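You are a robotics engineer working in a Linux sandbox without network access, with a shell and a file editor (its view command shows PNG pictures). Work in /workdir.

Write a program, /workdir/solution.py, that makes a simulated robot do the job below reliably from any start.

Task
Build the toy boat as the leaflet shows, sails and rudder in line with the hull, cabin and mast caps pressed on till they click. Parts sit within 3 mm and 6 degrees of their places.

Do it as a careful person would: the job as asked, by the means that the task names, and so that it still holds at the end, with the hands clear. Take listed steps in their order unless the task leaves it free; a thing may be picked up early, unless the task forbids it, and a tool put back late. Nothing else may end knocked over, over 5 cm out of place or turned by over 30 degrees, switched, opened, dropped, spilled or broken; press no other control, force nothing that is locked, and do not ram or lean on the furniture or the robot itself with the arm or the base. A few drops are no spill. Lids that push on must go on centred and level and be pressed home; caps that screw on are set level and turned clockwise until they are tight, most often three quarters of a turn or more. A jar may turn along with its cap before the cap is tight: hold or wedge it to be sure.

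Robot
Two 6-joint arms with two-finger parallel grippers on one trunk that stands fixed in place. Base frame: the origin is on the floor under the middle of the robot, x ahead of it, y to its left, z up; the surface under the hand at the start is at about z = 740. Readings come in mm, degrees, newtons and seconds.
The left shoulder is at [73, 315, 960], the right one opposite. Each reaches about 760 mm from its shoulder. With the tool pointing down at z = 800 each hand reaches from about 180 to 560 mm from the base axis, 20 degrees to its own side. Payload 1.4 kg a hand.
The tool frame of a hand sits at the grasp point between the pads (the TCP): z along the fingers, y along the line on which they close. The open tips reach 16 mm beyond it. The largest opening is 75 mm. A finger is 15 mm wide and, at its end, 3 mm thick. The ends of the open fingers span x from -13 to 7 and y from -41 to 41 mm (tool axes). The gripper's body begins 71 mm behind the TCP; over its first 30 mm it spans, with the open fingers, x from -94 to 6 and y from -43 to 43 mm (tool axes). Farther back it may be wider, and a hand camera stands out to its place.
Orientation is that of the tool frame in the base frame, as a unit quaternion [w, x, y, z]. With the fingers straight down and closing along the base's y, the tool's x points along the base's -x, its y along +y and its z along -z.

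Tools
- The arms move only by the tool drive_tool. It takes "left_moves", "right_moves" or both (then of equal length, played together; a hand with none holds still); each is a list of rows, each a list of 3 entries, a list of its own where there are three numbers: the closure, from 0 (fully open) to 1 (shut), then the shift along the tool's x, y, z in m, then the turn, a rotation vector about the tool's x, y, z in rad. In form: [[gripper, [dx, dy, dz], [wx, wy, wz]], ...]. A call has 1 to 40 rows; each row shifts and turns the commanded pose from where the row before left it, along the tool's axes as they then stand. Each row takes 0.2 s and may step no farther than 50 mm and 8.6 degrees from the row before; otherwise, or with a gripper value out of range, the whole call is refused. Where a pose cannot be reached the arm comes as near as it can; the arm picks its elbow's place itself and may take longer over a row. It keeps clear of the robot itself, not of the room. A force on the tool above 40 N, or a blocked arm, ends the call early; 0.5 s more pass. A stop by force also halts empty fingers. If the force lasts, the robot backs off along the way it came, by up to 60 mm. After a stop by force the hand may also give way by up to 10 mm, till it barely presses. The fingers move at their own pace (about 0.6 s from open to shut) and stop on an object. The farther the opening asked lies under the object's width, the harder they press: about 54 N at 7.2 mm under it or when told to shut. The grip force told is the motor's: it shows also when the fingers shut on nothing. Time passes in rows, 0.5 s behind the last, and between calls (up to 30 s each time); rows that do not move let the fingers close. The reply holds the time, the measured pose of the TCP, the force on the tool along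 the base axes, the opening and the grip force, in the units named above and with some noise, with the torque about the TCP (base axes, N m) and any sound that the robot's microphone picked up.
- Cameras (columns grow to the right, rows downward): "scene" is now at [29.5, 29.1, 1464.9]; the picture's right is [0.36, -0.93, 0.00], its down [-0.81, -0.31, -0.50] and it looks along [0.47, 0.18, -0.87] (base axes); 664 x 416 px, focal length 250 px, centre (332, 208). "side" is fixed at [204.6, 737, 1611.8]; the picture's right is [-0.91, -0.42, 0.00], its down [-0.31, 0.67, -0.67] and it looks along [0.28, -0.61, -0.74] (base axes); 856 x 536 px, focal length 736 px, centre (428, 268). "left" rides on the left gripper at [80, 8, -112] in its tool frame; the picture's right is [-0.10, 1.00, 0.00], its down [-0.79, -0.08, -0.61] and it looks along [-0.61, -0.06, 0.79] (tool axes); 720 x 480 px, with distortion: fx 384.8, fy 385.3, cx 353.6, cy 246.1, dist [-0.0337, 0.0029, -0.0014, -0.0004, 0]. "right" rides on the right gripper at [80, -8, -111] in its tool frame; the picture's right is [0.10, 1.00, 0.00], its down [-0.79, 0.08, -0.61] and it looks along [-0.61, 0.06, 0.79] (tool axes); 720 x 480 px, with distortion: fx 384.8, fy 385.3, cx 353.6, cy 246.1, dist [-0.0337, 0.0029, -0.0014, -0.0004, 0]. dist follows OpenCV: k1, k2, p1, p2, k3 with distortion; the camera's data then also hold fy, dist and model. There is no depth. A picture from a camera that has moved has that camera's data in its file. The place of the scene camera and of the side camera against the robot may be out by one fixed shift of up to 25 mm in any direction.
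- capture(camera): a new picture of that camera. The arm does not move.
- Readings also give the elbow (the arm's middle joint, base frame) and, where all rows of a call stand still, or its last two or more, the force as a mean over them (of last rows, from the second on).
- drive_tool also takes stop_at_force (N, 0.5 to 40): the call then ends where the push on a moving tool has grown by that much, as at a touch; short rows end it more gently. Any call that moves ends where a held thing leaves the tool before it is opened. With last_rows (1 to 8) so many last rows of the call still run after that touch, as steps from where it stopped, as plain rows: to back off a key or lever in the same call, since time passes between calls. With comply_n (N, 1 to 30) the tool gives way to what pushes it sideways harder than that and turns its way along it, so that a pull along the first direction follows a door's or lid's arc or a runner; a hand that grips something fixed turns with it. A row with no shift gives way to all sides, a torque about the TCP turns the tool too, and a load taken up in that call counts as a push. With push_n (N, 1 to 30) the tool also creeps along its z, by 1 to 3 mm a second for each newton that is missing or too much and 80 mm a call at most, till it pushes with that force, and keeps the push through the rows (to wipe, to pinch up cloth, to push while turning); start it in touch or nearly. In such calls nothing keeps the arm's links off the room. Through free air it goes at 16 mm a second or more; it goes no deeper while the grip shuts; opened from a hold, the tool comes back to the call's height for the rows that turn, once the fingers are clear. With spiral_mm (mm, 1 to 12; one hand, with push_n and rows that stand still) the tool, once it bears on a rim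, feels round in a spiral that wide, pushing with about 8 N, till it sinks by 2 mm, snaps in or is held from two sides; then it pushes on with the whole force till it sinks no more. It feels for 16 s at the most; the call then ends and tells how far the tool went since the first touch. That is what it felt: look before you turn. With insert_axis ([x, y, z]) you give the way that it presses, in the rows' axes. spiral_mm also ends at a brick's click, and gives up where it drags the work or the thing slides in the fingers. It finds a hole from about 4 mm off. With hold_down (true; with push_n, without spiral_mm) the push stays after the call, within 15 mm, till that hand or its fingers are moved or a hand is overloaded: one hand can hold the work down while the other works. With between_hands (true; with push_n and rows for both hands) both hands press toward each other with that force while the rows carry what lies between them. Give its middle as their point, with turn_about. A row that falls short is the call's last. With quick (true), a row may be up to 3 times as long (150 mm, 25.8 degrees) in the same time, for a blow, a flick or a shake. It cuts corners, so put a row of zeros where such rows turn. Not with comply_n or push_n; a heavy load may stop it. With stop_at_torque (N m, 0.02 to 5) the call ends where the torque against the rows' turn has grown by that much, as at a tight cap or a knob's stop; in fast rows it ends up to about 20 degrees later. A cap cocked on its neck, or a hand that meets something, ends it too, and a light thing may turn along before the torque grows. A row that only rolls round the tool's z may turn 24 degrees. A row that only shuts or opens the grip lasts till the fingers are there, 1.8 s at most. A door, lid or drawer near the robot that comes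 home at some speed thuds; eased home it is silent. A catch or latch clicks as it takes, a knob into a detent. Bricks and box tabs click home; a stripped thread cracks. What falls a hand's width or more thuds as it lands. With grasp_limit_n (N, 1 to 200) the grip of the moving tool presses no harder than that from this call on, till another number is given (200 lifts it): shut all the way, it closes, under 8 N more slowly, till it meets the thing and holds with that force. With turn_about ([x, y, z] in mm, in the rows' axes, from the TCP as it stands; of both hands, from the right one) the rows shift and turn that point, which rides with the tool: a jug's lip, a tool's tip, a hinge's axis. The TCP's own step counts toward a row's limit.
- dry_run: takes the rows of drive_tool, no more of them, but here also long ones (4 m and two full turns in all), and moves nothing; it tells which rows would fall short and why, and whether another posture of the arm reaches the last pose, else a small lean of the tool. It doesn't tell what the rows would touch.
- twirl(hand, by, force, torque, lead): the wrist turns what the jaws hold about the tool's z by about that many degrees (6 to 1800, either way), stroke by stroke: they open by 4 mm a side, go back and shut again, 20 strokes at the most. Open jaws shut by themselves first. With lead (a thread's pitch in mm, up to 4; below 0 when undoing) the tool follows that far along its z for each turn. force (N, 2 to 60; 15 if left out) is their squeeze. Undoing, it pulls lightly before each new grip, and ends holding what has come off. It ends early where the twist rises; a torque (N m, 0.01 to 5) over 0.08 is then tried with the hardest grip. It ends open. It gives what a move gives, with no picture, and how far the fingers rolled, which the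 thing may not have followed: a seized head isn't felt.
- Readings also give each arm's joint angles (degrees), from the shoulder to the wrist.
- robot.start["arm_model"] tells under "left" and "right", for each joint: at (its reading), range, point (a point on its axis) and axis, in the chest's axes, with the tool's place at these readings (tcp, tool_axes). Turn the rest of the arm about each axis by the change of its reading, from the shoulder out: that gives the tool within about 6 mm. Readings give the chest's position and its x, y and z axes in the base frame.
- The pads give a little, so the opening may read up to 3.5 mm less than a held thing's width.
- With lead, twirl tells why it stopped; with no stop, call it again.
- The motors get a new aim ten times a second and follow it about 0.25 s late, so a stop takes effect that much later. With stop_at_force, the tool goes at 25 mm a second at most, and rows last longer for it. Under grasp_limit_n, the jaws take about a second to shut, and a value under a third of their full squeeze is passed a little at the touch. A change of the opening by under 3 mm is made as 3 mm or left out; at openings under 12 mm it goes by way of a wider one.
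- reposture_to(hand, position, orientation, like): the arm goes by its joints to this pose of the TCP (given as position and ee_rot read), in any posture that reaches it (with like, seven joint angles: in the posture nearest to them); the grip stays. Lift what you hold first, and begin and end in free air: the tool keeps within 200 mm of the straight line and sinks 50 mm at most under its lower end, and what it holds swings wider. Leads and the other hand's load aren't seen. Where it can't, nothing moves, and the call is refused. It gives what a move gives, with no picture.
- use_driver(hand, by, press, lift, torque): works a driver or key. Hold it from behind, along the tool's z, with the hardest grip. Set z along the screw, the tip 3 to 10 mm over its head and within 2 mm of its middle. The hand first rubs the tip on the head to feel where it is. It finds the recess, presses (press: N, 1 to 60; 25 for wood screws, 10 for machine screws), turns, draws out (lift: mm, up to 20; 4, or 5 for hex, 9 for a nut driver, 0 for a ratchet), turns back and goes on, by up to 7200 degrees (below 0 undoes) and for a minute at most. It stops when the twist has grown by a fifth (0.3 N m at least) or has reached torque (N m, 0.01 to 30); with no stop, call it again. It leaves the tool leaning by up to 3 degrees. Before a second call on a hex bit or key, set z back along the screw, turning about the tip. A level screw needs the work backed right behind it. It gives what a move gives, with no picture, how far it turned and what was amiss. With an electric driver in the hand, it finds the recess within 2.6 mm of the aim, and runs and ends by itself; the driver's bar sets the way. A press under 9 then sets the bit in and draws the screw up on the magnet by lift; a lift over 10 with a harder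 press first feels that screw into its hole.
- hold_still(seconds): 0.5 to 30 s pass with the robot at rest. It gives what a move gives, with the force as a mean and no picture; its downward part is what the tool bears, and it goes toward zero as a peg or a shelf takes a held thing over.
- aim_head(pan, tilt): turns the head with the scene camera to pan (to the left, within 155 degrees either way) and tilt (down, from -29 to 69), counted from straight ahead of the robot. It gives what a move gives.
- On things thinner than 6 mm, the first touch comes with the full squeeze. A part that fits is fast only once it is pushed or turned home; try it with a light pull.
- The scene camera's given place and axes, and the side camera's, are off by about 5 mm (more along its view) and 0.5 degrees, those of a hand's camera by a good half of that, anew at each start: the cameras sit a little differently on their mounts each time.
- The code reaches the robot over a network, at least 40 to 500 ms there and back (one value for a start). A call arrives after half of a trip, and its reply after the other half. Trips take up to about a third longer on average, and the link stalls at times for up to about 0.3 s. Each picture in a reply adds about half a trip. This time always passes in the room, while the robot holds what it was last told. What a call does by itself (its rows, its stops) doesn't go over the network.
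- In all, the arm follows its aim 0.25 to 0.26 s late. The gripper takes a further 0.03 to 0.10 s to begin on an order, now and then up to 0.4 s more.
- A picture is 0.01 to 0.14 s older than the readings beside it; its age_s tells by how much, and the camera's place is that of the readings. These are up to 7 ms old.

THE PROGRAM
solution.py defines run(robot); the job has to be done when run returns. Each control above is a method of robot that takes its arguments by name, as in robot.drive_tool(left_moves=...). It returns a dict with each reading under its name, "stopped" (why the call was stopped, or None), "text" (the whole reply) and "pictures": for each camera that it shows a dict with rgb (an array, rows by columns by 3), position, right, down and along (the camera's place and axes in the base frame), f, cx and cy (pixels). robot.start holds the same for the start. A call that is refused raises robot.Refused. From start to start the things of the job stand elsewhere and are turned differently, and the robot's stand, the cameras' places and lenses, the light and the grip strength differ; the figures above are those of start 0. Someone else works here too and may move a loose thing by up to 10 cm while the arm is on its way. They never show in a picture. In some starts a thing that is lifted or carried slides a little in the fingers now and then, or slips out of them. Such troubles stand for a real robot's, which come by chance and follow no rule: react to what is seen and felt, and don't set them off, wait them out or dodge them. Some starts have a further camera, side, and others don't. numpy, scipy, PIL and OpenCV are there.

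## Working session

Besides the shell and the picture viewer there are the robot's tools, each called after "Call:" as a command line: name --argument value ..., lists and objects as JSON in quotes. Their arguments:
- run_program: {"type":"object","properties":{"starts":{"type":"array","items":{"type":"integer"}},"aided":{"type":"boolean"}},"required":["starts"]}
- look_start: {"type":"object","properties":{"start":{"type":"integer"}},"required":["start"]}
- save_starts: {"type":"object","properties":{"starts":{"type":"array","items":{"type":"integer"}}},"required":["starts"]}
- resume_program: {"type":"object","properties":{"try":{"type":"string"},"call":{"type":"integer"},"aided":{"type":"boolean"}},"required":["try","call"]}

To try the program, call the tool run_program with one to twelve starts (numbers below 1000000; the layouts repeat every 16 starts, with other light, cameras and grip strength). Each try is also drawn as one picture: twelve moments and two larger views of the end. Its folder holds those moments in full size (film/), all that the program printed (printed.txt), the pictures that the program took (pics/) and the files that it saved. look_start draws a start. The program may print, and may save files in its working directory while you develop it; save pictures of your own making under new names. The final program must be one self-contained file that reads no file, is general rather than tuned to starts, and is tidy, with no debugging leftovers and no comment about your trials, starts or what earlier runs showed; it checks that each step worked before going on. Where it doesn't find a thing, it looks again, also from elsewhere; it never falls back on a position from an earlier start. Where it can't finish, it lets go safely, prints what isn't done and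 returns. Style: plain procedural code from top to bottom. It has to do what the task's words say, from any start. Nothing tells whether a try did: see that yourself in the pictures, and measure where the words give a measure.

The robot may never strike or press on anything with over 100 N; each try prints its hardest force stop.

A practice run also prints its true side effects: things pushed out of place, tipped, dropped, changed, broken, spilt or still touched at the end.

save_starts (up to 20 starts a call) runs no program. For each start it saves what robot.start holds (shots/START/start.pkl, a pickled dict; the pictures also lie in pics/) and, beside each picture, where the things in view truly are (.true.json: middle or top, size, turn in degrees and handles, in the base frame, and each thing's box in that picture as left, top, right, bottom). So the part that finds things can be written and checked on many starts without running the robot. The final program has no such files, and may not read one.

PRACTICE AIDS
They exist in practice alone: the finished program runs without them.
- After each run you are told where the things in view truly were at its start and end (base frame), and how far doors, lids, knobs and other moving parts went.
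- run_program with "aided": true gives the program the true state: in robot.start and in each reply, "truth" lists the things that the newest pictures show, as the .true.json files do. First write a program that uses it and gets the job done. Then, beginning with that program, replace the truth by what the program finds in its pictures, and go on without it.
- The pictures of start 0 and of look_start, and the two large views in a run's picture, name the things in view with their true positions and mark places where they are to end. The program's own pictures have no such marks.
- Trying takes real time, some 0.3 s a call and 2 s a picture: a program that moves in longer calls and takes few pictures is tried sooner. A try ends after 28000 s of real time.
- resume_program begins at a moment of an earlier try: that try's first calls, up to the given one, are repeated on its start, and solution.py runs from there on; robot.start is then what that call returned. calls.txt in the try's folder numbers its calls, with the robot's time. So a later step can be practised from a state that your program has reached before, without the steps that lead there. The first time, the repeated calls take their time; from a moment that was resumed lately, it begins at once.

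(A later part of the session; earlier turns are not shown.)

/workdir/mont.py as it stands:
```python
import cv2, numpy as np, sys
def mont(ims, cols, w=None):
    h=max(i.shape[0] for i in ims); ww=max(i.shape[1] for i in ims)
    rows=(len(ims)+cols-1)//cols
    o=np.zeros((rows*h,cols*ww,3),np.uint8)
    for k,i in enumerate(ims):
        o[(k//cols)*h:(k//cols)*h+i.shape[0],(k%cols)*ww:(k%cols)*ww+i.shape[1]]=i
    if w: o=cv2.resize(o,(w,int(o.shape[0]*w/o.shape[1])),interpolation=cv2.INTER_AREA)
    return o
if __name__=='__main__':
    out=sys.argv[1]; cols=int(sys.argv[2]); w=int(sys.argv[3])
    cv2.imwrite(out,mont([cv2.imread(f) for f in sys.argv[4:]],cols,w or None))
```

```bash
cd /workdir && cat src/h_job.py src/x_log.py src/x_run.py mk.sh build.sh l.sh lg.sh show.py sub.py
```

```text
# ---------------------------------------------------------------- the job


def make_cell(robot):
    """The robot and the things of the job, none of them found yet."""
    cell = Bag(robot=robot, arms=[make_arm(robot, "left", 1), make_arm(robot, "right", -1)], things=[], moved=0.0)
    cell.room = frame(pose(), None, ROOM, "room")
    cell.head = Bag(balance=130.0, eye=loosen(frame(pose(), loosen(frame(pose()), 12, 0)), 3, 0.4))

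    def thing(name, shape, period, holds, rests=((0, 0, 0),), home=None, lift=50, lead=0):
        t = frame(pose() if home is None else home, None if home is None else cell.block, shape, name)
        t.known, t.fast, t.period, t.holds, t.home, t.lift, t.lead = False, False, period, holds, home, lift, lead
        t.rests = [resting(t, turn) for turn in rests]
        cell.things.append(loosen(t, (0.5, 0.5, 0.3), (0.7, 0.7, 4 * bool(period))))
        return t

    standing, lying, overturned = (0, 0, 0), (0, 90, 0), (0, 180, 0)
    cell.hull = thing("hull", HULL, 360, [hold((AFT_X, 0, 53), 20, AROUND, [0])])
    cell.block = thing("rigging block", BLOCK, 360, [])
    cell.ballast = thing("ballast", BALLAST, 0, [hold((0, 0, 27.5), 23.6)], (standing, lying))
    by_walls = [hold((0, 0, 11), 43, (0, 180), (-12, 0, 12), spare=14),
                hold((0, 0, 11), 51.4, (90, 270), (-12, 0, 12), spare=12, cost=0.5)]
    cell.cabin = thing("cabin", CABIN, 180, by_walls, (standing, lying, (90, 0, 0), overturned))
    cell.ring = thing("life ring", RING, 0, [hold((0, 0, 8.8), 41.6)])
    cell.caps = [thing("mast cap", CAP, 0, [hold((0, 0, 12.5), 18)], (standing, lying, overturned)) for _ in range(2)]
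    by_shaft = [hold((0, 0, 105), 9.7), hold((-3.2, 0, 105), 9.7, [0], [0], cost=3)]
    cell.masts = [thing("mast", MAST, 0, by_shaft, [lying], placed(x, -47.5, 12)) for x in (15, -45)]
    by_tube = [hold((0, 0, 94), 16.2, np.add.outer((0, 180), span(28, 14)).ravel(), [0], spare=7),
               hold((0, 0, 103.5), 16.2, (90, 270), [0], spare=5, cost=9)]
    cell.sails = [thing(paint + " sail", sail_shape(paint), 360, by_tube, [(90, -2.9, 2.9), (-90, -2.9, -2.9)],
                        twist((19.7, y, BLOCK_TOP, 0, -1.3, 0)), lift=55) for paint, y in (("red", 52.6), ("white", 2.7))]
    by_head = [hold((-5, 0, 9.5), 11.2, (0, 180), span(12, 12), spare=10),
               hold((-5, 0, 9.5), 11.2, (0, 180), (-24, 24), spare=24),
               hold((-30, 0, 12.5), 11.8, [180], span(21, 7), (-23, -18, -12, -6, 6, 12, 18, 23), spare=19, squeeze=25, cost=3)]
    by_ends = [hold((-5, 2.2 * sign, 10.3), 68, [-90 * sign], [0], cost=14) for sign in (1, -1)]
    cell.rudder = thing("rudder", RUDDER, 360, by_head + by_ends, [(90, 0, 0), (-90, 0, 0)],
                        placed(64.3, 52.6, BLOCK_TOP, 180), lead=20)
    return cell


def make_step(part, seat, mouth, turns=AROUND, mast=None, guide=0, click=False, clear=50):
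    """A part with its seat, the height over the seat at which it enters, and the turns with which it may be put in."""
    return Bag(part=part, seat=seat, mouth=mouth, turns=turns, mast=mast, guide=guide, click=click, clear=clear)


def leaflet(cell):
    """The steps, in the leaflet's order."""

    def at(x, z):
        return frame(placed(x, 0, z), cell.hull)

    rigs = list(zip((FORE_X, AFT_X), cell.masts, cell.sails, cell.caps))
    steps = [make_step(cell.ballast, at(WELL_X, DECK - 18), 18),
             make_step(cell.cabin, at(WELL_X + 0.2, DECK), 5.5, (0, 180), click=True),
             make_step(cell.rudder, at(RUDDER_X, DECK), 20, span(24, 12)), make_step(cell.ring, at(BOLLARD_X, DECK), 18)]
    steps += [make_step(mast, at(x, DECK), 26, clear=65) for x, mast, _, _ in rigs]
    steps += [make_step(sail, at(x, SOCKET_TOP), 115, span(90, 15), mast, guide=9) for x, mast, sail, _ in rigs]
    return steps + [make_step(cap, at(x, DECK + 140.4), 9.6, mast=mast, click=True) for x, mast, _, cap in rigs]


def in_rack(cell, part):
    """The step that would put a part back on the rigging block."""
    return make_step(part, frame(part.home, cell.block), part.lift - 20, span(12, 12) if part.period else AROUND, clear=65)


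def berths(cell):
    """Poses on the table for both arms to work on the hull, with their costs: where it is, and the best for each heading."""
    left, right = cell.arms
    options = np.vstack([np.r_[cell.hull.T[:2, 3], yaw_of(cell.hull.T)],
                         grid(range(310, 500, 20), range(-80, 200, 20), range(-180, 180, 15))])
    T = pose(np.c_[options[:, :2], np.full(len(options), TABLE)], rot(options[:, 2:] * UP))
    points = apply(T, [(x, 0, 0) for x in (FORE_X, AFT_X, BOLLARD_X)])
    to_left, to_right = (np.linalg.norm(points - arm.stand[:3, 3] * (1, 1, 0) - TABLE * UP, axis=-1) for arm in cell.arms)
    cost = ((np.maximum(to_left[:, :2] - 400, 0) / 45) ** 2 + (np.maximum(330 - to_left[:, :2], 0) / 40) ** 2).sum(1)
    cost += ((np.maximum(to_right - 470, 0) / 80) ** 2).sum(1)
    cost += (wrap(options[:, 2] + 70) / 60) ** 2 + np.r_[0, 1.5 + (wrap(options[1:, 2] - options[0, 2]) / 130) ** 2]
    rim = apply(T, np.vstack([HULL[0].v[:16], grid(range(-180, 130, 20), (-35, 0, 35), [DECK])]) - (0, 0, 30))
    loose = [t for t in cell.things if t.parent is None and t not in (cell.hull, cell.block)]
    gap = gaps(rim, 0, [cell.block] + loose)
    cost += np.where((rim[..., 0].min(1) > 225) & (gap[:, 0] > 45), 0, np.inf) + (gap[:, 0] < 54)
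    cost += (2.5 * (gap[:, 1:-1] < 30) + 0.7 * (gap[:, 1:-1] < 54)).sum(1)
    order = np.r_[0, 1 + np.argsort(cost[1:].reshape(-1, 24), 0)[:25].T.ravel() * 24 + np.repeat(np.arange(24), 25)]
    T, cost, rudder = T[order], cost[order], np.full(len(order), 30.0 * (cell.rudder.parent is not cell.hull))
    for arm, way in ((a, w) for a in cell.arms for w in cell.rudder.holds if rudder.any()):
        grips, _, taking = takes(cell, arm, cell.rudder, way)
        for grip, price in zip(grips[np.isfinite(taking)], taking[np.isfinite(taking)]):
            rudder = np.minimum(rudder, price + strain(arm, T @ placed(RUDDER_X, 0, DECK) @ grip, 45, 0, None))
    best = np.r_[0, 1 + (cost + rudder)[1:].reshape(24, 25).argmin(1) + 25 * np.arange(24)]
    return T[best], (cost + rudder)[best]


def free_spots(cell, thing, keep_off):
    """Poses on the table, clear of all things and of these further bodies, with a cost for each."""
    spots, radius = grid(range(290, 520, 35), range(-520, 520, 35), [TABLE]), size_of(thing)
    bodies = [b for b in obstacles(cell) if b is not thing] + list(keep_off)
    gap = gaps(spots[:, None] + np.clip(radius, 25, 70) * grid([-1, 0, 1], [-1, 0, 1], [0]) + 15 * UP, 0, bodies)[:, :-1].min(1)
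    cost = np.min([np.abs(np.linalg.norm(spots[:, :2] - arm.stand[:2, 3], axis=1) - 360) for arm in cell.arms], 0) / 60
    cost += np.linalg.norm(spots[:, :2] - world(thing)[:2, 3], axis=1) / 150
    order = [i for i in np.argsort(cost) if gap[i] > 50][:6]
    seats, costs = [], []
    for i, rest, yaw in ((i, r, y) for i in order for r in thing.rests if r[2, 2] > -0.5 for y in AROUND[::2]):
        seat = placed(*spots[i], yaw) @ rest
        arm = min(cell.arms, key=lambda a: np.linalg.norm(spots[i] - a.stand[:3, 3]))
        if upright(rest) or seat[:2, 2] @ unit(spots[i, :2] - arm.stand[:2, 3]) > 0.8:
            seats.append(seat)
            costs.append(cost[i] + 20 * (not upright(rest)))
    return np.array(seats), np.array(costs)


def put_aside(cell, part, keep_off=()):
    """Put a part back on the rigging block or stand it on a free spot; failing that, lay it there with its top away."""
    plan = part.home is not None and plan_step(cell, in_rack(cell, part))
    if plan:
        insert(cell, in_rack(cell, part), plan)
    else:
        shift(cell, part, plan_move(cell, part, *free_spots(cell, part, keep_off), part.lift))


def find_lost(cell, things):
    for thing in things:
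        if not thing.known:
            search(cell, thing)


def moor(cell):
    """Bring the hull, in one move or more, to where both arms can work on it, and move parts that lie there."""
    loose = [cell.cabin, cell.ring, cell.ballast] + cell.caps
    find_lost(cell, [cell.block, cell.hull] + loose)
    for _ in range(3):
        if not any(arm.held for arm in cell.arms):
            T, cost = berths(cell)
            plan = plan_move(cell, cell.hull, T[1:], cost[1:], cell.hull.lift)
            stay = cost[0] <= cost[1:].min() + cell.moved or plan is None or cost[0] < plan.cost
            cell.berth = frame(T[0] if stay else plan.seat, None, HULL)
            note("berth", cell.berth.T[:2, 3], yaw_of(cell.berth.T), cost[0], cost[1:].min(), plan and plan.cost, stay)
            if stay:
                return
        for part in sorted(loose, key=lambda t: t.parent is None):
            in_way = gaps(apply(world(part), skin(part.shape, 10))[None], 0, [cell.berth])[0, 0] < 28
            if root_of(part) is not cell.hull and (part.parent or in_way):
                put_aside(cell, part, [cell.berth])
        shift(cell, cell.hull, plan_move(cell, cell.hull, cell.berth.T[None], 0, cell.hull.lift))
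        cell.moved = 2.0


def sits(cell, step, arms=()):
    """Whether a part is seen in its seat: by these arms from where they are, or else from other sides."""
    part, base = step.part, step.mast or step.seat.parent
    T = inv(world(base)) @ world(step.seat)
    if step.mast:
        T = placed(0, 0, T[2, 3], yaw_of(T))
        stir(step.mast, 0.1, (1.2, 1.2, 0))
    unsettle(cell, root_of(base), 2 if step.click else 0.6)
    if arms and seen_on(cell, arms, part, base, [T @ spun(yaw_of(inv(world(step.seat)) @ world(part)))]):
        return True
    heights = np.array([0, 0.5, 1]) * step.mouth if step.click else np.zeros(1)
    poses = [raised(T, height) @ spun(yaw) for height in heights for yaw in (range(0, 360, 6) if part.period == 360 else [0])]
    for arm in look_round(cell, apply(world(step.seat), (0, 0, max(s.v[:, 2].max() for s in part.shape) - 5))):
        unsettle(cell, root_of(base), 3)
        if seen_on(cell, [arm], part, base, poses):
            return True
    return False


def find_part(cell, step):
    """Find a part that was lost: in its seat or its rack if it was last over one of them, or else on the table."""
    part = step.part
    for place in [step] + [in_rack(cell, part) for _ in range(part.home is not None)]:
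        if np.linalg.norm((world(place.seat) - part.T)[:2, 3]) < 25 and sits(cell, place):
            return
    search(cell, part)


def fit_part(cell, step):
    """Do one step of the leaflet, or what is left of it, and see that the part sits as it should."""
    part, arms = step.part, ()
    find_lost(cell, [cell.hull, cell.block])
    if not part.known:
        find_part(cell, step)
    if root_of(part) is not cell.hull:
        plan = plan_step(cell, step)
        if plan is None and part.parent is not cell.block:
            put_aside(cell, part)
        if plan is None and apart(cell.hull.T, cell.berth.T) > 30:
            moor(cell)
        arms = insert(cell, step, plan or plan_step(cell, step))
    for tried in range(5):
        if not sits(cell, step, arms):
            lose(part)
            raise Trouble(f"the {part.name} is not in its seat")
        off = misfit(part, step.seat)
        note("result", part.name, off.aside, off.height, off.tilt, off.turn, part.fast)
        down = off.height < 2.2 if part.fast or not step.click else tried and off.height < 0.7
        if down and (abs(off.turn) < 2.5 or part.period != 360):
            part.fast = True
            return
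        arms = adjust(cell, step, off)
    raise Trouble(f"the {part.name} does not sit right")


def review(cell, steps):
    """Look the whole boat over, and do again what has come undone."""
    find_lost(cell, [cell.hull])
    spot = world(cell.hull)[:3, 3] + 100 * UP
    arms = [arm for arm in cell.arms if go_look(cell, arm, spot, distances=(330, 400, 470), heading=bearing(arm, spot))]
    unsettle(cell, cell.hull, 5)
    lines = look(cell, arms, [cell.hull])
    for step in steps:
        note("review", step.part.name, support(lines, [step.part]), misfit(step.part, step.seat).turn)
        if not step.part.fast or belied(lines, step.part) or abs(misfit(step.part, step.seat).turn) > 3:
            persist(cell, fit_part, step)


def persist(cell, task, *details, tries=7):
    """Try a task till it works, backing off after each trouble."""
    for tried in range(tries):
        try:
            if tried:
                back_off(cell)
            return task(cell, *details)
        except (Trouble, cell.robot.Refused) as trouble:
            note("TROUBLE", str(trouble), cell)
            reason = str(trouble)
    raise Trouble(reason)


def empty_hands(cell):
    """Set down what a hand still holds: in a proper place, or else on what lies below it."""
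    for arm in cell.arms:
        try:
            if arm.held:
                back_off(cell)
                put_aside(cell, arm.held)
        except Trouble:
            if arm.held:
                slide(cell, arm, raised(world(arm.tool), TABLE - world(arm.tool)[2, 3]), pace=5, stop_at_force=14)
                let_go(cell, arm, None, 60)


def park(cell):
    for arm in cell.arms:
        travel(cell, arm, PARKED)


def run(robot):
    cell = make_cell(robot)
    steps = leaflet(cell)
    tasks = [("finding the parts", survey), ("setting the hull ready", moor)]
    tasks += [(f"fitting the {step.part.name}", fit_part, step) for step in steps]
    tasks += [("looking the boat over", review, steps), ("drawing the hands back", park)]
    for done, (_, *task) in enumerate(tasks):
        try:
            persist(cell, *task)
        except Trouble as trouble:
            print(f"Stopped: {trouble}. Not done: {', '.join(name for name, *_ in tasks[done:])}.")
            break
    else:
        print("The boat is built.")
        return
    for task in (empty_hands, park):
        try:
            persist(cell, task, tries=2)
        except Trouble as trouble:
            print(f"Also: {trouble}.")
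import pickle, time, os, sys
np.set_printoptions(precision=1,suppress=True,linewidth=200)
LOG=open('log.txt','w'); T0=time.time(); COUNT=[0,0]; CELL=[None]
def P(*a): print(f'[{COUNT[1]} {time.time()-T0:.0f}]',*a,file=LOG,flush=True)
def draw(v,lines,s=1):
    im=np.ascontiguousarray(np.clip(v.rgb[:,:,::-1]*125,0,255).astype(np.uint8))
    im=cv2.resize(im,None,fx=2,fy=2,interpolation=cv2.INTER_CUBIC)
    for o in lines:
        if o.view is not v: continue
        for k,q in enumerate(project(v,apply(world(o.body),o.point))):
            good=abs(o.miss[k])<1.2 and o.sure[k]>.12
            cv2.circle(im,tuple(np.round(((q+.5)*2-.5)*16).astype(int)),20,(0,255,0) if good else (255,0,255),-1,cv2.LINE_AA,4)
    return im[::-1,::-1] if v.rgb.shape[1]==720 else im
def note(kind,*a):
    if kind=='look':
        views,lines,bodies=a; COUNT[0]+=1; txt=[]
        for i,v in enumerate(views):
            cv2.imwrite(f'v{COUNT[0]:03d}_{i}.jpg',draw(v,lines))
            mine=[o for o in lines if o.view is v]
            txt.append(' '.join('%s %d/%.2f'%(b.name.replace(' ','_'),*support(mine,[b])) for b in bodies if any(o.body is b for o in mine)))
        P(f'look v{COUNT[0]:03d}',' || '.join(txt))
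    elif kind=='seek':
        t,score,good,share,v,lines=a
        if share>.5: P('seek',t.name,'%.2f %d %.2f'%(score,good,share),t.T[:3,3],round(yaw_of(t.T)))
    elif kind=='travel':
        arm,goal,way,reply=a
        if reply['stopped'] or np.abs(goal-arm.q).max()>2.5: P('travel',arm.name,len(way),goal,arm.q-goal,reply['stopped'])
    elif kind=='in hand':
        thing,arm,mm=a
        if mm>1: P('in hand',apply(NIP@thing.T,arm.way.nip),np.round(np.degrees(np.arctan2(*-thing.T[[0,2],2])),1),np.round(np.degrees(np.arcsin(thing.T[1,2])),1))
    elif kind=='TROUBLE':
        P('TROUBLE',a[0]); print('TROUBLE',COUNT[1],a[0]); save_state(a[1],'trouble')
    else: P(kind,*[np.round(x,1) if isinstance(x,(float,np.floating)) else x for x in a])
class Spy:
    def __init__(s,robot): s.robot=robot; s.start=robot.start; s.Refused=robot.Refused; s.truth={}
    def __getattr__(s,name):
        f=getattr(s.robot,name)
        def call(**k):
            r=f(**k); COUNT[1]+=1
            for t in r.get('truth',[]):
                c=np.array(t['centre']); old=s.truth.setdefault(t['name'],[])
                if t['name'] not in ('leaflet',) and all(np.linalg.norm(c-o)>(12 if t['name']!='mast' else 6) for o in old):
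                    if len(old) and not any(a.held and a.held.name.split()[-1] in t['name'] for a in CELL[0].arms): P('  truth',t['name'],c,t['yaw'],t['tilt'])
                    old.append(c)
            extra=[l for l in r.get('text','').split('\n') if not l.startswith(('left_','right_','left joints','right joints','chest','head','time_s','stops so far')) and l.strip()]
            if extra and name!='capture': P('  says',' / '.join(extra)[:330])
            return r
        return call
def save_state(cell,tag):
    robot=cell.robot; cell.robot=None
    pickle.dump((plain(cell),),open(f'state_{COUNT[1]:04d}_{tag}.pkl','wb')); cell.robot=robot; P('== state',tag)
def plain(cell):
    seen={}; out=[]
    def enc(x):
        if isinstance(x,Bag):
            if id(x) not in seen:
                seen[id(x)]=len(out); d={}; out.append(d); d.update({k:enc(v) for k,v in x.__dict__.items()})
            return ('@bag',seen[id(x)])
        if isinstance(x,list): return [enc(v) for v in x]
        if isinstance(x,tuple): return tuple(enc(v) for v in x)
        return x
    return enc([cell,BELIEF]),out,COUNT[1]
def load_state(path,robot):
    root,out,n=pickle.load(open(path,'rb'))[0]; bags=[Bag() for _ in out]
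    def dec(x):
        if isinstance(x,tuple) and len(x)==2 and isinstance(x[0],str) and x[0]=='@bag': return bags[x[1]]
        if isinstance(x,list): return [dec(v) for v in x]
        if isinstance(x,tuple): return tuple(dec(v) for v in x)
        return x
    for b,d in zip(bags,out): b.__dict__.update({k:dec(v) for k,v in d.items()})
    cell,belief=dec(root); BELIEF.__dict__.update(belief.__dict__); cell.robot=robot; COUNT[1]=n
    return cell
def report(cell):
    for t in cell.things: T=world(t); P('  ',t.name,t.known,T[:3,3],round(yaw_of(T),1),round(tilt_of(T),1),doubt(t))
    for a in cell.arms: P('  ',a.name,untwist(inv(a.stand)@a.base.T),np.array([rotvec(f.T)@x for f,x in zip(a.slacks,a.axes)]),untwist(inv(a.mount)@a.eye.T),doubt(a.tool,cell.hull))
def run(robot):
    robot=Spy(robot)
    if RESUME: new=make_cell(Bag(start=pickle.load(open('/workdir/shots/0/start.pkl','rb')))); nsteps=leaflet(new)
    cell=load_state(RESUME,robot) if RESUME else make_cell(robot)
    if RESUME:
        for a,b in zip(cell.things,new.things): a.holds,a.rests,a.shape,a.lift=b.holds,b.rests,b.shape,b.lift; a.__dict__.setdefault('fast',root_of(a) is cell.hull)
        for k,v in new.__dict__.items(): cell.__dict__.setdefault(k,v)
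        for a,b in zip(cell.steps,nsteps): a.__dict__.update({k:v for k,v in b.__dict__.items() if k not in('part','seat','mast','fast')}); a.seat.T=b.seat.T
        for a in cell.arms:
            if a.held: a.way=min(a.held.holds,key=lambda w:np.linalg.norm(w.nip-a.way.nip)+abs(w.width-a.way.width))
    CELL[0]=cell
    if not RESUME:
        cell.steps=leaflet(cell); cell.stage=0
    else:
        back_off(cell)
    steps=cell.steps
    tasks=[('survey',survey),('moor',moor)]+[(st.part.name.split()[-1],fit_part,st) for st in steps]+[('review',review,steps),('park',park)]
    try:
        while cell.stage-2<UPTO and cell.stage<len(tasks):
            name,*task=tasks[cell.stage]; persist(cell,*task); cell.stage+=1; save_state(cell,name)
        print('DONE',cell.stage,COUNT[1])
    except Trouble as t:
        print('FAILED',name,t); P('FAILED',name,t)
        for task in (empty_hands,park): persist(cell,task,tries=2)
    finally: report(cell)
#!/bin/bash
# mk.sh [state-file] [upto] [runner]
cd /workdir; echo "RESUME='${1:+$(realpath $1)}'; UPTO=${2:-99}" > /tmp/cfg.py; ./build.sh /tmp/cfg.py src/x_log.py ${3:-src/x_run.py}
#!/bin/bash
# build.sh [extra files]: solution.py from the sources, with dev files behind
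cd /workdir; : > solution.py
for f in src/[a-h]_*.py "$@"; do cat $f >> solution.py; printf '\n\n' >> solution.py; done
python - <<'P'
s=open('/workdir/solution.py').read().rstrip()+'\n'; open('/workdir/solution.py','w').write(s); compile(s,'solution.py','exec')
P
#!/bin/bash
./lg.sh "$@" | grep -v 'look v' | grep -v '\] seek' | grep -v 'in hand' | grep -v 'review' | cut -c1-${C:-120}
#!/bin/bash
# lg.sh RUN [from-pattern] [to-pattern]
d=$(ls -d /workdir/runs/$1* | tail -1)
sed -n "/${2:-.}/,/${3:-@@@}/p" $d/log.txt | sed 's/: the force on the tool changed.*//; s/  */ /g' | cut -c1-${W:-200}
import sys,cv2,numpy as np
# show.py run cols name[:x0,y0,x1,y1] ...
from mont import mont
import glob
d=sorted(glob.glob('/workdir/runs/'+sys.argv[1]+'*'))[-1]; cols=int(sys.argv[2]); ims=[]
W=1560//cols
for a in sys.argv[3:]:
    n,*b=a.split(':'); im=cv2.imread(f'{d}/{n}.jpg') if n[0]=='v' else cv2.imread(glob.glob(f'{d}/{n}*')[0])
    if b: x0,y0,x1,y1=map(int,b[0].split(',')); im=im[y0:y1,x0:x1]
    k=min(W/im.shape[1],W*.75/im.shape[0]); im=cv2.resize(im,None,fx=k,fy=k,interpolation=cv2.INTER_AREA if k<1 else cv2.INTER_CUBIC)
    cv2.putText(im,n,(5,18),0,.6,(0,255,255),2); ims.append(im)
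cv2.imwrite('/workdir/view/a.png',mont(ims,cols))
def sub(f,a,b,n=1):
    f='/workdir/src/'+[x for x in __import__('os').listdir('/workdir/src') if x.startswith(f)][0]
    s=open(f).read(); assert a in s,(f,a); open(f,'w').write(s.replace(a,b) if n==0 else s.replace(a,b,n))
def between(f,a,b,new):
    f='/workdir/src/'+[x for x in __import__('os').listdir('/workdir/src') if x.startswith(f)][0]
    s=open(f).read(); i=s.index(a); j=s.index(b,i+1) if b else len(s); open(f,'w').write(s[:i]+new+s[j:])
```

```bash
cd /workdir && cp -r src old/src_ctx8 && ls runs/026_start28 | grep -v '^v' | head -40; ./lg.sh 026_start28 'state sail' | tail -80 | cut -c1-220
```

```text
calls.txt
film
film.png
log.txt
pics
printed.txt
solution.py
state_0018_survey.pkl
state_0056_moor.pkl
state_0094_ballast.pkl
state_0140_cabin.pkl
state_0177_rudder.pkl
state_0215_ring.pkl
state_0256_mast.pkl
state_0285_mast.pkl
state_0368_sail.pkl
state_0426_sail.pkl
state_0464_cap.pkl
state_0467_trouble.pkl
[411 670] seen on white sail mast 190.0 0.96
[411 670] result white sail [-0.6 -0.8] 0.4 2.3 31.3 False
[411 671] adjust white sail left 1.1 31.3 -0.0
[414 676] look v119 hull 80/0.96 cabin 40/0.95 mast 18/0.75 mast 21/0.68 red_sail 167/0.92 white_sail 107/1.00
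[417 678] look v120 hull 77/0.81 cabin 92/0.89 mast 25/0.96 mast 24/0.69 red_sail 172/0.83 white_sail 138/0.91
[419 679] at grip white sail [-0.9 0.1 -0.1 0.2 0.1 -0.2]
[420 681] gripped 14.5 16.2
[421 682] look v121 white_sail 126/0.74 hull 95/0.79 cabin 126/0.90 mast 26/0.96 mast 24/0.63 red_sail 187/0.89
[421 682] turn 31.4
[423 690] look v122 white_sail 146/0.81 hull 87/1.00 cabin 52/0.87 mast 10/0.29 red_sail 70/0.91
[423 690] look v123 white_sail 144/0.79 hull 87/1.00 cabin 50/0.83 mast 20/0.57 red_sail 73/0.94
[423 690] turn 0.4
[426 694] look v124 hull 65/1.00 cabin 18/0.73 mast 25/0.78 red_sail 106/0.93 white_sail 113/0.96
[426 694] seen on white sail mast 113.0 0.96
[426 694] result white sail [-1. -1.1] 1.2 3.1 0.6 False
[426 694] == state sail
[426 695] plan mast cap right 0.9 [ 0. -20. 0.] 29.5 [ 0. 0. 12.5]
[429 701] look v125 mast_cap 49/0.94
[431 702] look v126 mast_cap 39/0.68
[433 703] at grip mast cap [ 0.4 0. 0.2 -0.1 -0.1 0. ]
[434 704] gripped 16.8 18
[436 707] look v127 mast_cap 34/0.92
[436 707] in hand [-1.5 0.1 0.9] 19.1 -0.0
[440 718] look v128 mast_cap 23/0.57 hull 129/0.90 cabin 18/0.47 life_ring 21/1.00 mast 15/0.62 mast 7/0.70 red_sail 140/0.95 white_sail 99/0.95 rudder 18/1.00 || mast_cap 17/1.00 mast 17/0.94 mast 19
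[440 718] in hand [-1.1 -0. -0.2] 17.2 -0.2
[440 718] off [-8.2 -3.2] 24.0 1.6 0.0 False [0.7 0.4 0.6]
[444 725] look v129 mast_cap 22/0.58 hull 138/0.89 cabin 23/0.55 life_ring 19/0.95 mast 13/0.57 mast 1/0.50 red_sail 148/0.96 white_sail 94/0.93 rudder 21/0.91 || mast_cap 17/1.00 mast 17/0.94 mast 19
[444 725] off [0. 0.3] 5.2 0.3 0.0 False [0.6 0.3 0.5]
[447 730] look v130 mast_cap 25/0.66 hull 150/0.89 cabin 29/0.61 life_ring 20/1.00 mast 2/1.00 red_sail 134/0.93 white_sail 91/0.96 rudder 22/0.96 || mast_cap 16/0.89 mast 8/0.89 mast 20/0.87 red_sail
[447 730] off [0.1 0.3] -5.2 0.7 0.0 False [0.5 0.3 0.5]
[448 733] pressed [ 0. 0.1 0.1 0.3 -0. 0. ] [-0.5 -0.7 -1.5] [0.1 0.1 0.2] 2.9 [-1.4 -0.7 0.2] None
[449 735] pressed [ 0. 0.2 0.2 0.6 -0.1 -0.1] [-1.5 -1.9 -2.2] [0.3 0.5 0.2] 2.2 [ 0.1 -0.2 0.4] None
[450 738] pressed [ 0. 0.3 0.4 0.5 -0.3 -0.3] [-1.8 -2.4 -3.4] [0.3 0.6 0.2] 1.0 [2.4 0.5 3.5] None
[451 740] pressed [-0. 0.5 0.4 0.4 -0.4 -0.5] [-1.4 -1.7 -4. ] [ 0. 0.5 -0. ] 0.4 [-0.9 -1.5 2.7] None
[452 742] pressed [ 0. 0.5 0.7 0.3 -0.3 -0.4] [ 0. -0.7 -4.4] [-0.1 0.1 0.1] 0.0 [0.2 0.1 5.3] None
[453 744] pressed [ 0.2 0.7 0.8 0.6 -0.2 -0.4] [ 0.2 -0.1 -4.7] [0.2 0.2 0. ] -0.2 [-0.2 0.1 5.4] None
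[454 747] pressed [ 0.1 0.6 1.2 0.6 -0.4 -0.4] [-0.1 -0.5 -5. ] [ 0.2 -0.1 -0.1] -0.6 [2.2 1.1 8.6] None
[455 749] pressed [ 0.1 0.9 1.1 1. -0.6 -0.4] [ 0.6 0.3 -5.5] [ 0.2 0.2 -0.2] -1.1 [ 2.3 1.5 12.4] None
[456 751] pressed [-0. 0.8 1.4 1.1 -0.7 -0.3] [ 0.5 -0.4 -5.7] [ 0. 0. -0.1] -1.2 [ 0.7 1.1 12.6] None
[457 753] pressed [ 0.1 1. 1.5 1.4 -0.8 -0.2] [-0. 0.3 -5.9] [ 0. 0. -0.2] -1.5 [ 1.1 0.7 15.5] None
[458 755] says heard: snap
[458 755] pressed [ 0. 1.1 1.6 1.8 -0.8 -0.2] [-0.9 -0.6 -7. ] [ 0. 0.4 -0.2] -2.6 [-0.5 -1.9 15.2] None
[459 757] pressed [ 0. 0.7 0.9 1.1 -0.5 -0.1] [-0.2 -0.5 -5.8] [0.2 0.7 0. ] -1.4 [-0.5 -2.9 5.2] None
[460 760] pressed [ 0. 0.4 0.6 0.6 -0.3 -0.1] [-0.1 -0.7 -4.8] [ 0.1 0.2 -0.1] -0.4 [3.3 3.7 2.9] None
[464 765] look v131 hull 128/0.94 cabin 20/0.55 life_ring 21/1.00 mast_cap 46/1.00 mast 3/0.60 red_sail 113/0.94 white_sail 85/0.98 rudder 19/1.00 || mast_cap 30/1.00 mast 2/1.00 mast 21/0.91 red_sail
[464 765] seen on mast cap mast 76.0 1.00
[464 765] result mast cap [-6.6 2.1] -0.3 2.9 0.0 True
[464 765] == state cap
[464 765] plan mast cap right 10.7 [ 0. -90. 0.] 104.5 [ 0. 0. 12.5]
[467 770] look v132 mast_cap 28/0.56
[467 771] seek mast cap 0.65 38 0.81 [ 441. -172.2 759.8] -14
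[467 771] TROUBLE the mast cap has been moved
[467 771] == state trouble
[467 771] TROUBLE the mast cap is out of reach
[467 771] == state trouble
[467 771] TROUBLE the mast cap is out of reach
[467 771] == state trouble
[467 771] TROUBLE the mast cap is out of reach
[467 771] == state trouble
[467 771] TROUBLE the mast cap is out of reach
[467 771] == state trouble
[467 771] TROUBLE the mast cap is out of reach
[467 771] == state trouble
[467 771] TROUBLE the mast cap is out of reach
[467 771] == state trouble
[467 771] FAILED cap the mast cap is out of reach
[468 774] hull True [330.2 18.2 739.9] -120.5 0.2 [2.2 2.2 0.2 0.1 0.1 0.4]
[468 774] rigging block True [450. 406.5 740.1] -108.4 0.0 [2.3 2.9 0.2 0.1 0.1 0.4]
[468 774] ballast True [321. 1. 761.9] 44.4 0.5 [2.3 2.3 0.5 1. 1.1 0.4]
[468 774] cabin True [320.1 1.1 780.3] -120.7 0.4 [2.2 2.2 0.2 0.1 0.1 0.4]
[468 774] life ring True [372.2 88.9 779.7] -75.7 1.0 [2.2 2.2 0.2 0.5 0.5 0.4]
[468 774] mast cap True [298. -41.7 920.2] 29.2 3.1 [2.3 2.2 0.5 0.4 0.5 0.4]
[468 774] mast cap True [ 441. -172.2 759.8] -14.1 179.6 [2.9 2.4 1.2 1.5 1.9 7.2]
[468 774] mast True [292. -46.2 779.3] -60.4 3.1 [2.3 2.3 0.3 0.2 0.2 0.4]
[468 774] mast True [347.7 48.5 779.5] -45.6 2.7 [2.2 2.2 0.3 0.2 0.2 0.4]
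[468 774] red sail True [293.5 -44.8 806.4] -121.0 3.2 [2.2 2.3 0.3 0.2 0.2 0.4]
[468 774] white sail True [347.6 49.3 806.8] -118.7 3.1 [2.2 2.2 0.3 0.2 0.2 0.5]
[468 774] rudder True [400.2 136.4 780.3] -120.9 2.4 [2.2 2.3 0.3 0.5 0.3 0.9]
[468 774] left [ 2.2 -0.4 0.2 0.2 -0.4 -0.4] [ 0.7 0.1 0.5 0.4 2.4 -0.2] [ 1. 0.3 4.1 -0.2 0. -0.3] [1.8 2. 1.1 0.2 0.2 0.3]
[468 774] right [-5.1 0.3 1.7 -0.5 -0.4 -0.1] [-0.2 0.4 0.3 -0.2 0.2 1.4] [ 2.4 -0.2 -1.9 0.3 0.1 -0.2] [1.8 2. 1.5 0.2 0.3 0.3]
```

```bash
cd /workdir && ./lg.sh 026_start30 | grep -n -i 'cap\|TROUBLE\|state' | cut -c1-200 | head -90
```

```text
2:[1 2] truth mast cap [ 507. -414. 750.] -151.0 0
13:[6 35] seek mast cap 0.31 4 0.57 [378.5 398.1 740. ] 0
14:[6 35] seek mast cap 0.31 4 0.57 [378.5 398.1 740. ] 0
17:[8 39] seek mast cap 0.30 9 1.00 [ 572.9 -284. 740. ] 0
18:[8 39] seek mast cap 0.30 9 1.00 [ 572.9 -284. 740. ] 0
22:[10 43] seek mast cap 0.82 13 1.00 [ 572.8 -284.6 740. ] 0
23:[10 43] seek mast cap 0.74 5 1.00 [ 572.8 -284.8 740. ] 0
26:[13 51] seek mast cap 0.35 1 1.00 [429.2 233.4 740. ] 0
29:[15 54] seek mast cap 0.34 1 1.00 [425.3 233.5 740. ] 0
32:[18 61] == state survey
33:[20 65] seek mast cap 0.82 15 1.00 [ 563.9 -282.9 740. ] 0
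34:[20 65] seek mast cap 0.86 13 0.93 [ 554.8 -282.4 749. ] -2
35:[20 65] seek mast cap 0.85 14 0.93 [ 570.1 -283. 749. ] 178
36:[20 65] seek mast cap 0.78 9 0.56 [ 556.1 -288.4 749. ] 29
37:[20 65] seek mast cap 0.82 15 1.00 [ 559. -282.6 760. ] 102
50:[39 98] == state moor
72:[72 141] == state ballast
109:[119 220] == state cabin
129:[149 267] == state rudder
151:[185 318] == state ring
176:[224 385] == state mast
198:[257 438] == state mast
246:[334 591] == state sail
288:[398 721] == state sail
289:[398 721] plan mast cap right 1.1 [ 0. -28. 0.] 30.2 [ 0. 0. 12.5]
290:[400 728] truth mast cap [ 526. -324. 750.] -15.0 0
291:[401 729] look v116 mast_cap 0/0.00
292:[401 729] seek mast cap 0.62 40 1.00 [ 526. -328.2 740. ] 2
293:[401 729] seek mast cap 0.62 25 0.57 [ 520.1 -337.3 749. ] 44
294:[401 729] seek mast cap 0.58 26 0.59 [ 521.9 -318.9 749.1] -58
295:[401 729] TROUBLE the mast cap has been moved
296:[401 729] == state trouble
297:[401 730] plan mast cap right 1.0 [ 0. -28. 0.] 30.2 [ 0. 0. 12.5]
298:[403 732] look v117 mast_cap 60/0.98
299:[406 734] look v118 mast_cap 51/0.81
300:[408 735] at grip mast cap [-0. 0.3 0.1 -0.2 0.1 -0.2]
302:[412 740] look v119 mast_cap 43/1.00
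304:[416 753] look v120 mast_cap 31/0.66 hull 104/0.96 cabin 23/0.96 life_ring 20/1.00 mast 12/0.41 mast 16/0.84 red_sail 143/0.95 white_sail 119/0.97 rudder 17/0.89 || mast_cap 16/1.00 hull 15/1.00 m
307:[420 760] look v121 mast_cap 26/0.59 hull 111/0.97 cabin 25/0.71 life_ring 23/1.00 mast 11/0.42 mast 7/0.50 red_sail 166/0.96 white_sail 120/0.94 rudder 18/0.86 || mast_cap 14/0.93 hull 15/1.00 ma
309:[424 766] look v122 mast_cap 27/0.56 hull 113/0.97 cabin 25/0.66 life_ring 18/0.82 mast 12/0.48 mast 5/0.83 red_sail 166/0.94 white_sail 117/0.93 rudder 19/0.86 || mast_cap 13/0.93 hull 14/1.00 ma
311:[428 770] look v123 mast_cap 29/0.59 hull 110/0.96 cabin 28/0.69 life_ring 22/0.96 mast 11/0.42 mast 3/0.75 red_sail 163/0.96 white_sail 122/0.95 rudder 20/0.87 || mast_cap 14/1.00 hull 16/1.00 ma
313:[432 775] look v124 mast_cap 23/0.51 hull 111/0.95 cabin 28/0.66 life_ring 22/1.00 mast 10/0.42 mast 1/0.50 red_sail 162/0.96 white_sail 119/0.96 rudder 19/0.86 || mast_cap 16/1.00 hull 14/1.00 ma
315:[436 780] look v125 mast_cap 26/0.57 hull 113/0.96 cabin 27/0.66 life_ring 21/1.00 mast 11/0.46 mast 1/0.50 red_sail 159/0.94 white_sail 117/0.95 rudder 18/0.86 || mast_cap 14/0.93 hull 15/1.00 ma
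318:[439 786] look v126 mast_cap 25/0.56 hull 106/0.95 cabin 24/0.86 life_ring 21/0.91 mast 13/0.62 mast 3/0.60 red_sail 134/0.75 white_sail 118/0.90 rudder 20/0.95 || mast_cap 16/1.00 hull 14/1.00 ma
320:[443 793] look v127 mast_cap 28/0.61 hull 114/0.95 cabin 29/0.73 life_ring 24/1.00 mast 4/0.14 mast 4/0.80 red_sail 142/0.80 white_sail 118/0.94 rudder 17/0.85 || mast_cap 15/0.94 hull 15/1.00 mas
322:[447 799] look v128 mast_cap 26/0.57 hull 115/0.97 cabin 30/0.69 life_ring 23/1.00 mast 9/0.32 mast 3/0.75 red_sail 151/0.86 white_sail 116/0.91 rudder 20/0.91 || mast_cap 13/0.93 hull 14/1.00 mas
324:[451 805] look v129 mast_cap 27/0.59 hull 114/0.97 cabin 28/0.67 life_ring 21/0.95 mast 16/0.67 mast 4/0.80 red_sail 157/0.92 white_sail 122/0.94 rudder 17/0.77 || mast_cap 15/1.00 hull 14/1.00 ma
326:[455 810] look v130 mast_cap 28/0.61 hull 111/0.96 cabin 27/0.61 life_ring 21/1.00 mast 11/0.48 mast 2/0.67 red_sail 164/0.96 white_sail 120/0.94 rudder 19/0.86 || mast_cap 14/1.00 hull 15/1.00 ma
328:[459 816] look v131 mast_cap 29/0.63 hull 109/0.94 cabin 29/0.62 life_ring 20/0.95 mast 9/0.41 mast 2/0.67 red_sail 161/0.94 white_sail 119/0.94 rudder 17/0.77 || mast_cap 14/1.00 hull 14/1.00 mas
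330:[462 821] look v132 mast_cap 27/0.60 hull 106/0.95 cabin 24/0.80 life_ring 19/0.90 mast 7/0.37 mast 6/0.86 red_sail 179/0.95 white_sail 123/0.94 rudder 19/0.95 || mast_cap 14/0.93 hull 14/1.00 mas
332:[466 828] look v133 mast_cap 26/0.59 hull 115/0.96 cabin 31/0.68 life_ring 21/0.95 mast 2/0.07 mast 6/0.86 red_sail 169/0.93 white_sail 123/0.96 rudder 17/0.77 || mast_cap 15/1.00 hull 14/1.00 mas
334:[470 834] look v134 mast_cap 28/0.62 hull 113/0.96 cabin 30/0.66 life_ring 21/0.95 mast 9/0.33 mast 7/0.88 red_sail 166/0.95 white_sail 122/0.95 rudder 20/0.91 || mast_cap 14/1.00 hull 13/1.00 mas
336:[474 841] look v135 mast_cap 26/0.58 hull 114/0.97 cabin 28/0.64 life_ring 20/0.95 mast 13/0.48 mast 5/0.83 red_sail 167/0.94 white_sail 118/0.93 rudder 20/0.91 || mast_cap 13/1.00 hull 13/1.00 ma
338:[477 847] look v136 mast_cap 26/0.62 hull 116/0.97 cabin 33/0.65 life_ring 22/0.96 mast 5/0.36 mast 0/0.00 red_sail 160/0.95 white_sail 118/0.91 rudder 18/0.82 || mast_cap 15/1.00 hull 13/1.00 mas
340:[481 855] look v137 mast_cap 29/0.63 hull 115/0.99 cabin 28/0.57 life_ring 24/1.00 mast 2/0.67 red_sail 161/0.94 white_sail 120/0.89 rudder 19/0.90 || mast_cap 13/0.87 hull 13/1.00 mast 3/1.00 mas
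355:[497 884] look v138 hull 97/0.93 cabin 15/1.00 life_ring 20/1.00 mast_cap 43/0.90 mast 16/0.80 red_sail 121/0.95 white_sail 106/0.91 rudder 19/0.95 || hull 13/1.00 mast_cap 30/1.00 mast 2/1.00 mas
356:[497 884] seen on mast cap mast 73.0 0.94
357:[497 884] result mast cap [-5. -1.3] 0.3 1.8 0.0 True
358:[497 884] == state cap
359:[497 884] TROUBLE the mast cap is out of reach
360:[497 884] == state trouble
361:[497 884] TROUBLE the mast cap is out of reach
362:[497 884] == state trouble
363:[497 884] TROUBLE the mast cap is out of reach
364:[497 884] == state trouble
365:[497 884] TROUBLE the mast cap is out of reach
366:[497 884] == state trouble
367:[497 884] TROUBLE the mast cap is out of reach
368:[497 884] == state trouble
369:[497 884] TROUBLE the mast cap is out of reach
370:[497 884] == state trouble
371:[497 884] TROUBLE the mast cap is out of reach
372:[497 884] == state trouble
373:[497 884] FAILED cap the mast cap is out of reach
379:[499 891] mast cap True [293.9 -59.3 920.7] 29.8 1.9 [2.7 2.7 0.4 0.5 0.5 0.4]
380:[499 891] mast cap True [ 562.1 -282.8 760. ] 92.7 179.9 [4.5 3.6 1.2 2. 2.1 7.9]
```

```bash
cd /workdir && ./lg.sh 026_start28 | grep -n -i 'cap\|TROUBLE\|state' | cut -c1-160 | head -40; cat runs/026_start28/printed.txt | tail -40 | cut -c1-200
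```

```text
2:[1 2] truth mast cap [467. 10. 750.] 167.0 0
10:[6 29] seek mast cap 0.37 7 0.88 [408.9 493.8 740. ] 0
11:[6 30] seek mast cap 0.37 7 0.88 [408.9 493.8 740. ] 0
15:[8 35] seek mast cap 0.75 29 1.00 [462.3 8.4 740. ] 0
16:[8 36] seek mast cap 0.75 14 1.00 [462.4 8.6 740. ] 0
20:[10 41] seek mast cap 0.70 11 1.00 [462.1 7.6 740. ] 0
21:[10 41] seek mast cap 0.45 7 1.00 [ 442.7 -172.6 740. ] 0
24:[13 48] seek mast cap 0.79 14 0.93 [464.2 8.7 740. ] 0
27:[15 51] seek mast cap 0.78 15 1.00 [463.6 8.3 740. ] 0
30:[17 54] seek mast cap 0.77 15 1.00 [464.4 7.5 740. ] 0
31:[18 57] == state survey
32:[20 61] seek mast cap 0.81 21 0.91 [ 440.3 -172.4 740. ] 0
33:[20 61] seek mast cap 0.81 12 1.00 [458.2 3.8 740. ] 0
34:[20 61] seek mast cap 0.72 6 0.67 [400.1 -76.4 740. ] 0
35:[20 61] seek mast cap 0.89 21 0.88 [ 447.4 -170.6 749. ] -165
36:[20 61] seek mast cap 0.86 23 0.96 [ 431.5 -174.9 749. ] 16
37:[20 61] seek mast cap 0.82 11 1.00 [462.8 8.6 749. ] -136
38:[20 61] seek mast cap 0.82 15 0.62 [ 430.9 -168.6 749. ] -15
39:[20 61] seek mast cap 0.82 12 0.92 [454.8 1.1 760. ] -160
40:[20 61] seek mast cap 0.80 22 0.96 [ 436.6 -173.4 760. ] -19
41:[20 61] seek mast cap 0.72 9 0.64 [395.7 -75.8 760. ] 112
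64:[56 117] == state moor
88:[94 160] == state ballast
121:[140 227] == state cabin
145:[177 282] == state rudder
169:[215 335] == state ring
195:[256 397] == state mast
215:[285 444] == state mast
272:[368 595] == state sail
311:[426 694] == state sail
312:[426 695] plan mast cap right 0.9 [ 0. -20. 0.] 29.5 [ 0. 0. 12.5]
313:[429 701] look v125 mast_cap 49/0.94
314:[431 702] look v126 mast_cap 39/0.68
315:[433 703] at grip mast cap [ 0.4 0. 0.2 -0.1 -0.1 0. ]
317:[436 707] look v127 mast_cap 34/0.92
319:[440 718] look v128 mast_cap 23/0.57 hull 129/0.90 cabin 18/0.47 life_ring 21/1.00 mast 15/0.62 mast 7/0.70 red_sail 140/0.95 white_sail 99/0.95 rudder 18/1
322:[444 725] look v129 mast_cap 22/0.58 hull 138/0.89 cabin 23/0.55 life_ring 19/0.95 mast 13/0.57 mast 1/0.50 red_sail 148/0.96 white_sail 94/0.93 rudder 21/0
324:[447 730] look v130 mast_cap 25/0.66 hull 150/0.89 cabin 29/0.61 life_ring 20/1.00 mast 2/1.00 red_sail 134/0.93 white_sail 91/0.96 rudder 22/0.96 || mast_c
340:[464 765] look v131 hull 128/0.94 cabin 20/0.55 life_ring 21/1.00 mast_cap 46/1.00 mast 3/0.60 red_sail 113/0.94 white_sail 85/0.98 rudder 19/1.00 || mast_c
341:[464 765] seen on mast cap mast 76.0 1.00
TROUBLE 467 the mast cap has been moved
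TROUBLE 467 the mast cap is out of reach
TROUBLE 467 the mast cap is out of reach
TROUBLE 467 the mast cap is out of reach
TROUBLE 467 the mast cap is out of reach
TROUBLE 467 the mast cap is out of reach
TROUBLE 467 the mast cap is out of reach
FAILED cap the mast cap is out of reach
```

```bash
cd /workdir && ./lg.sh 026_start22 'state ring' | cut -c1-200 | head -120
```

```text
[235 420] == state ring
[235 420] plan mast left 0.7 [ 0. -28. 0.] -45.1 [ 0. 0. 105.]
[238 425] look v067 rigging_block 18/0.17 mast 56/0.43 mast 3/0.03 red_sail 73/0.70 white_sail 58/0.49
[238 428] TROUBLE the rigging block is not where it was
[238 428] == state trouble
[240 436] seek rigging block 0.57 373 0.80 [395.8 304.4 740. ] -113
[240 437] plan mast left 0.7 [ 0. -20. 0.] -45.1 [ 0. 0. 105.]
[242 441] look v068 rigging_block 123/1.00 mast 106/0.92 mast 10/0.08 red_sail 45/0.83 white_sail 114/0.96
[244 443] look v069 rigging_block 133/1.00 mast 117/0.87 mast 9/0.06 red_sail 36/0.78 white_sail 51/0.64
[246 446] at grip mast [-1. -0.5 0.1 0.1 -0.3 0.4]
[247 447] gripped 9.0 9.7
[249 451] look v070 mast 128/0.84
[249 451] in hand [ 0.1 -0. -0.7] 20.3 0.0
[253 464] look v071 mast 136/0.82 hull 136/0.99 || mast 70/0.85 hull 159/0.87 cabin 61/0.95 life_ring 13/1.00 rudder 15/1.00
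[253 464] in hand [ 0.5 0. -1. ] 20.7 0.0
[253 464] off [ 0.3 -0.9] 23.4 0.3 0.0 False [0.5 0.3 0.7]
[257 470] look v072 mast 131/0.81 hull 142/0.96 cabin 17/1.00 || mast 59/0.91 hull 154/0.85 cabin 58/0.97 life_ring 13/1.00 rudder 15/1.00
[257 470] off [-2.2 0.4] 5.2 0.5 0.0 False [0.4 0.2 0.7]
[261 476] look v073 mast 131/0.78 hull 149/0.97 cabin 13/0.93 || mast 67/0.80 hull 159/0.88 cabin 56/0.93 life_ring 13/1.00 rudder 15/1.00
[261 476] off [-0.3 0.2] 3.7 0.2 0.0 False [0.4 0.2 0.6]
[264 482] look v074 mast 121/0.79 hull 151/0.97 cabin 26/1.00 || mast 64/0.83 hull 154/0.89 cabin 52/0.87 life_ring 13/1.00 rudder 15/1.00
[264 482] off [-0.4 0.3] -5.0 0.2 0.0 False [0.4 0.2 0.6]
[268 491] look v075 mast 97/0.76 hull 174/0.98 cabin 54/0.98 || mast 51/0.88 hull 146/0.84 cabin 53/0.90 life_ring 13/0.93 rudder 15/1.00
[268 491] off [0.6 0. ] -26.9 0.5 0.0 False [0.5 0.2 0.6]
[272 497] look v076 hull 95/0.95 mast 108/0.91 || hull 152/0.85 cabin 56/0.95 life_ring 13/0.93 mast 93/0.88 rudder 16/1.00
[272 497] seen on mast hull 201.0 0.89
[272 497] result mast [-0.3 0. ] -0.5 0.4 0.0 False
[272 497] == state mast
[272 497] plan mast left 0.6 [ 0. -20. 0.] -30.1 [ 0. 0. 105.]
[275 504] look v077 rigging_block 145/0.97 mast 7/0.06 red_sail 57/0.83 white_sail 104/0.98
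[275 504] TROUBLE the mast is not where it was
[275 504] == state trouble
[277 507] look v078 rigging_block 62/0.90 mast 60/0.60 red_sail 90/0.93 white_sail 118/0.98
[277 507] seen on mast rigging block 60.0 0.60
[279 509] look v079 rigging_block 22/0.88 mast 7/0.07 red_sail 150/0.99 white_sail 133/0.99
[279 509] seen on mast rigging block 7.0 0.07
[281 519] look v080 rigging_block 106/1.00 mast 5/0.05 red_sail 73/0.86 white_sail 82/0.95
[281 519] seen on mast rigging block 5.0 0.05
[283 523] seek mast 0.29 46 0.81 [358.4 393.2 744.9] -114
[283 523] seek mast 0.28 1 1.00 [312.7 268.6 744.9] 70
[283 523] TROUBLE the mast is out of reach
[283 523] == state trouble
[283 523] TROUBLE the mast is out of reach
[283 523] == state trouble
[283 524] TROUBLE the mast is out of reach
[283 524] == state trouble
[283 524] TROUBLE the mast is out of reach
[283 524] == state trouble
[283 524] TROUBLE the mast is out of reach
[283 524] == state trouble
[283 524] TROUBLE the mast is out of reach
[283 524] == state trouble
[283 524] FAILED mast the mast is out of reach
[284 527] hull True [310.6 20.3 740. ] -75.1 0.1 [1.8 1.9 0.2 0.1 0.1 0.4]
[284 527] rigging block True [395.6 306.3 740. ] -113.5 0.1 [5.6 6. 0.2 0.1 0.1 2.6]
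[284 527] ballast True [316.2 1.2 761.8] 89.8 0.2 [1.9 1.9 0.6 1. 1.1 0.4]
[284 527] cabin True [315.6 0.9 780.3] -75.1 0.7 [1.8 1.9 0.2 0.2 0.2 0.4]
[284 527] life ring True [289.8 99.4 780.2] -45.3 0.1 [1.9 2. 0.3 0.9 0.8 0.4]
[284 527] mast cap True [ 589.2 -246.3 740. ] -0.2 0.0 [2.9 3.4 0.2 0.1 0.1 8. ]
[284 527] mast cap True [ 555.6 -230.8 749. ] 179.9 90.0 [1.3 2.8 3.6 5. 2.1 2.1]
[284 527] mast True [329.8 -51.9 779.6] -45.3 0.4 [1.9 1.8 0.5 0.2 0.3 0.4]
[284 527] mast True [358.4 393.2 744.9] -113.6 90.1 [2.9 3.5 3.4 0.9 2.1 2.1]
[284 527] red sail True [435.8 267.2 778.1] -104.3 1.2 [6. 6.1 0.3 0.2 0.2 3.8]
[284 527] white sail True [390.1 287. 778.2] -112.3 1.3 [5.6 6. 0.3 0.2 0.2 3.8]
[284 527] rudder True [275.6 152.2 780.2] -75.2 1.9 [1.8 2.3 0.3 0.2 0.3 0.9]
[284 527] left [-0.2 -5.5 2.2 0.2 -0.9 0.2] [-0.4 0.7 0.8 -0. -0.4 -2.7] [ 1.8 -0.9 0.3 0.4 0.1 0. ] [1.9 2.1 1.3 0.2 0.2 0.3]
[284 527] right [-2.3 -7.4 1.5 -0.2 -0.2 0.2] [ 0.4 0.2 -0.1 -1.3 -0.7 -1.5] [ 0.1 2.4 -1.8 -0.2 0. 0.1] [1.8 2.1 1.4 0.3 0.3 0.3]
```

```bash
cd /workdir && python show.py 026_start22 3 v067_0 v068_0 v077_0 v078_0 v079_0 v080_0
```

```text
(no output)
```

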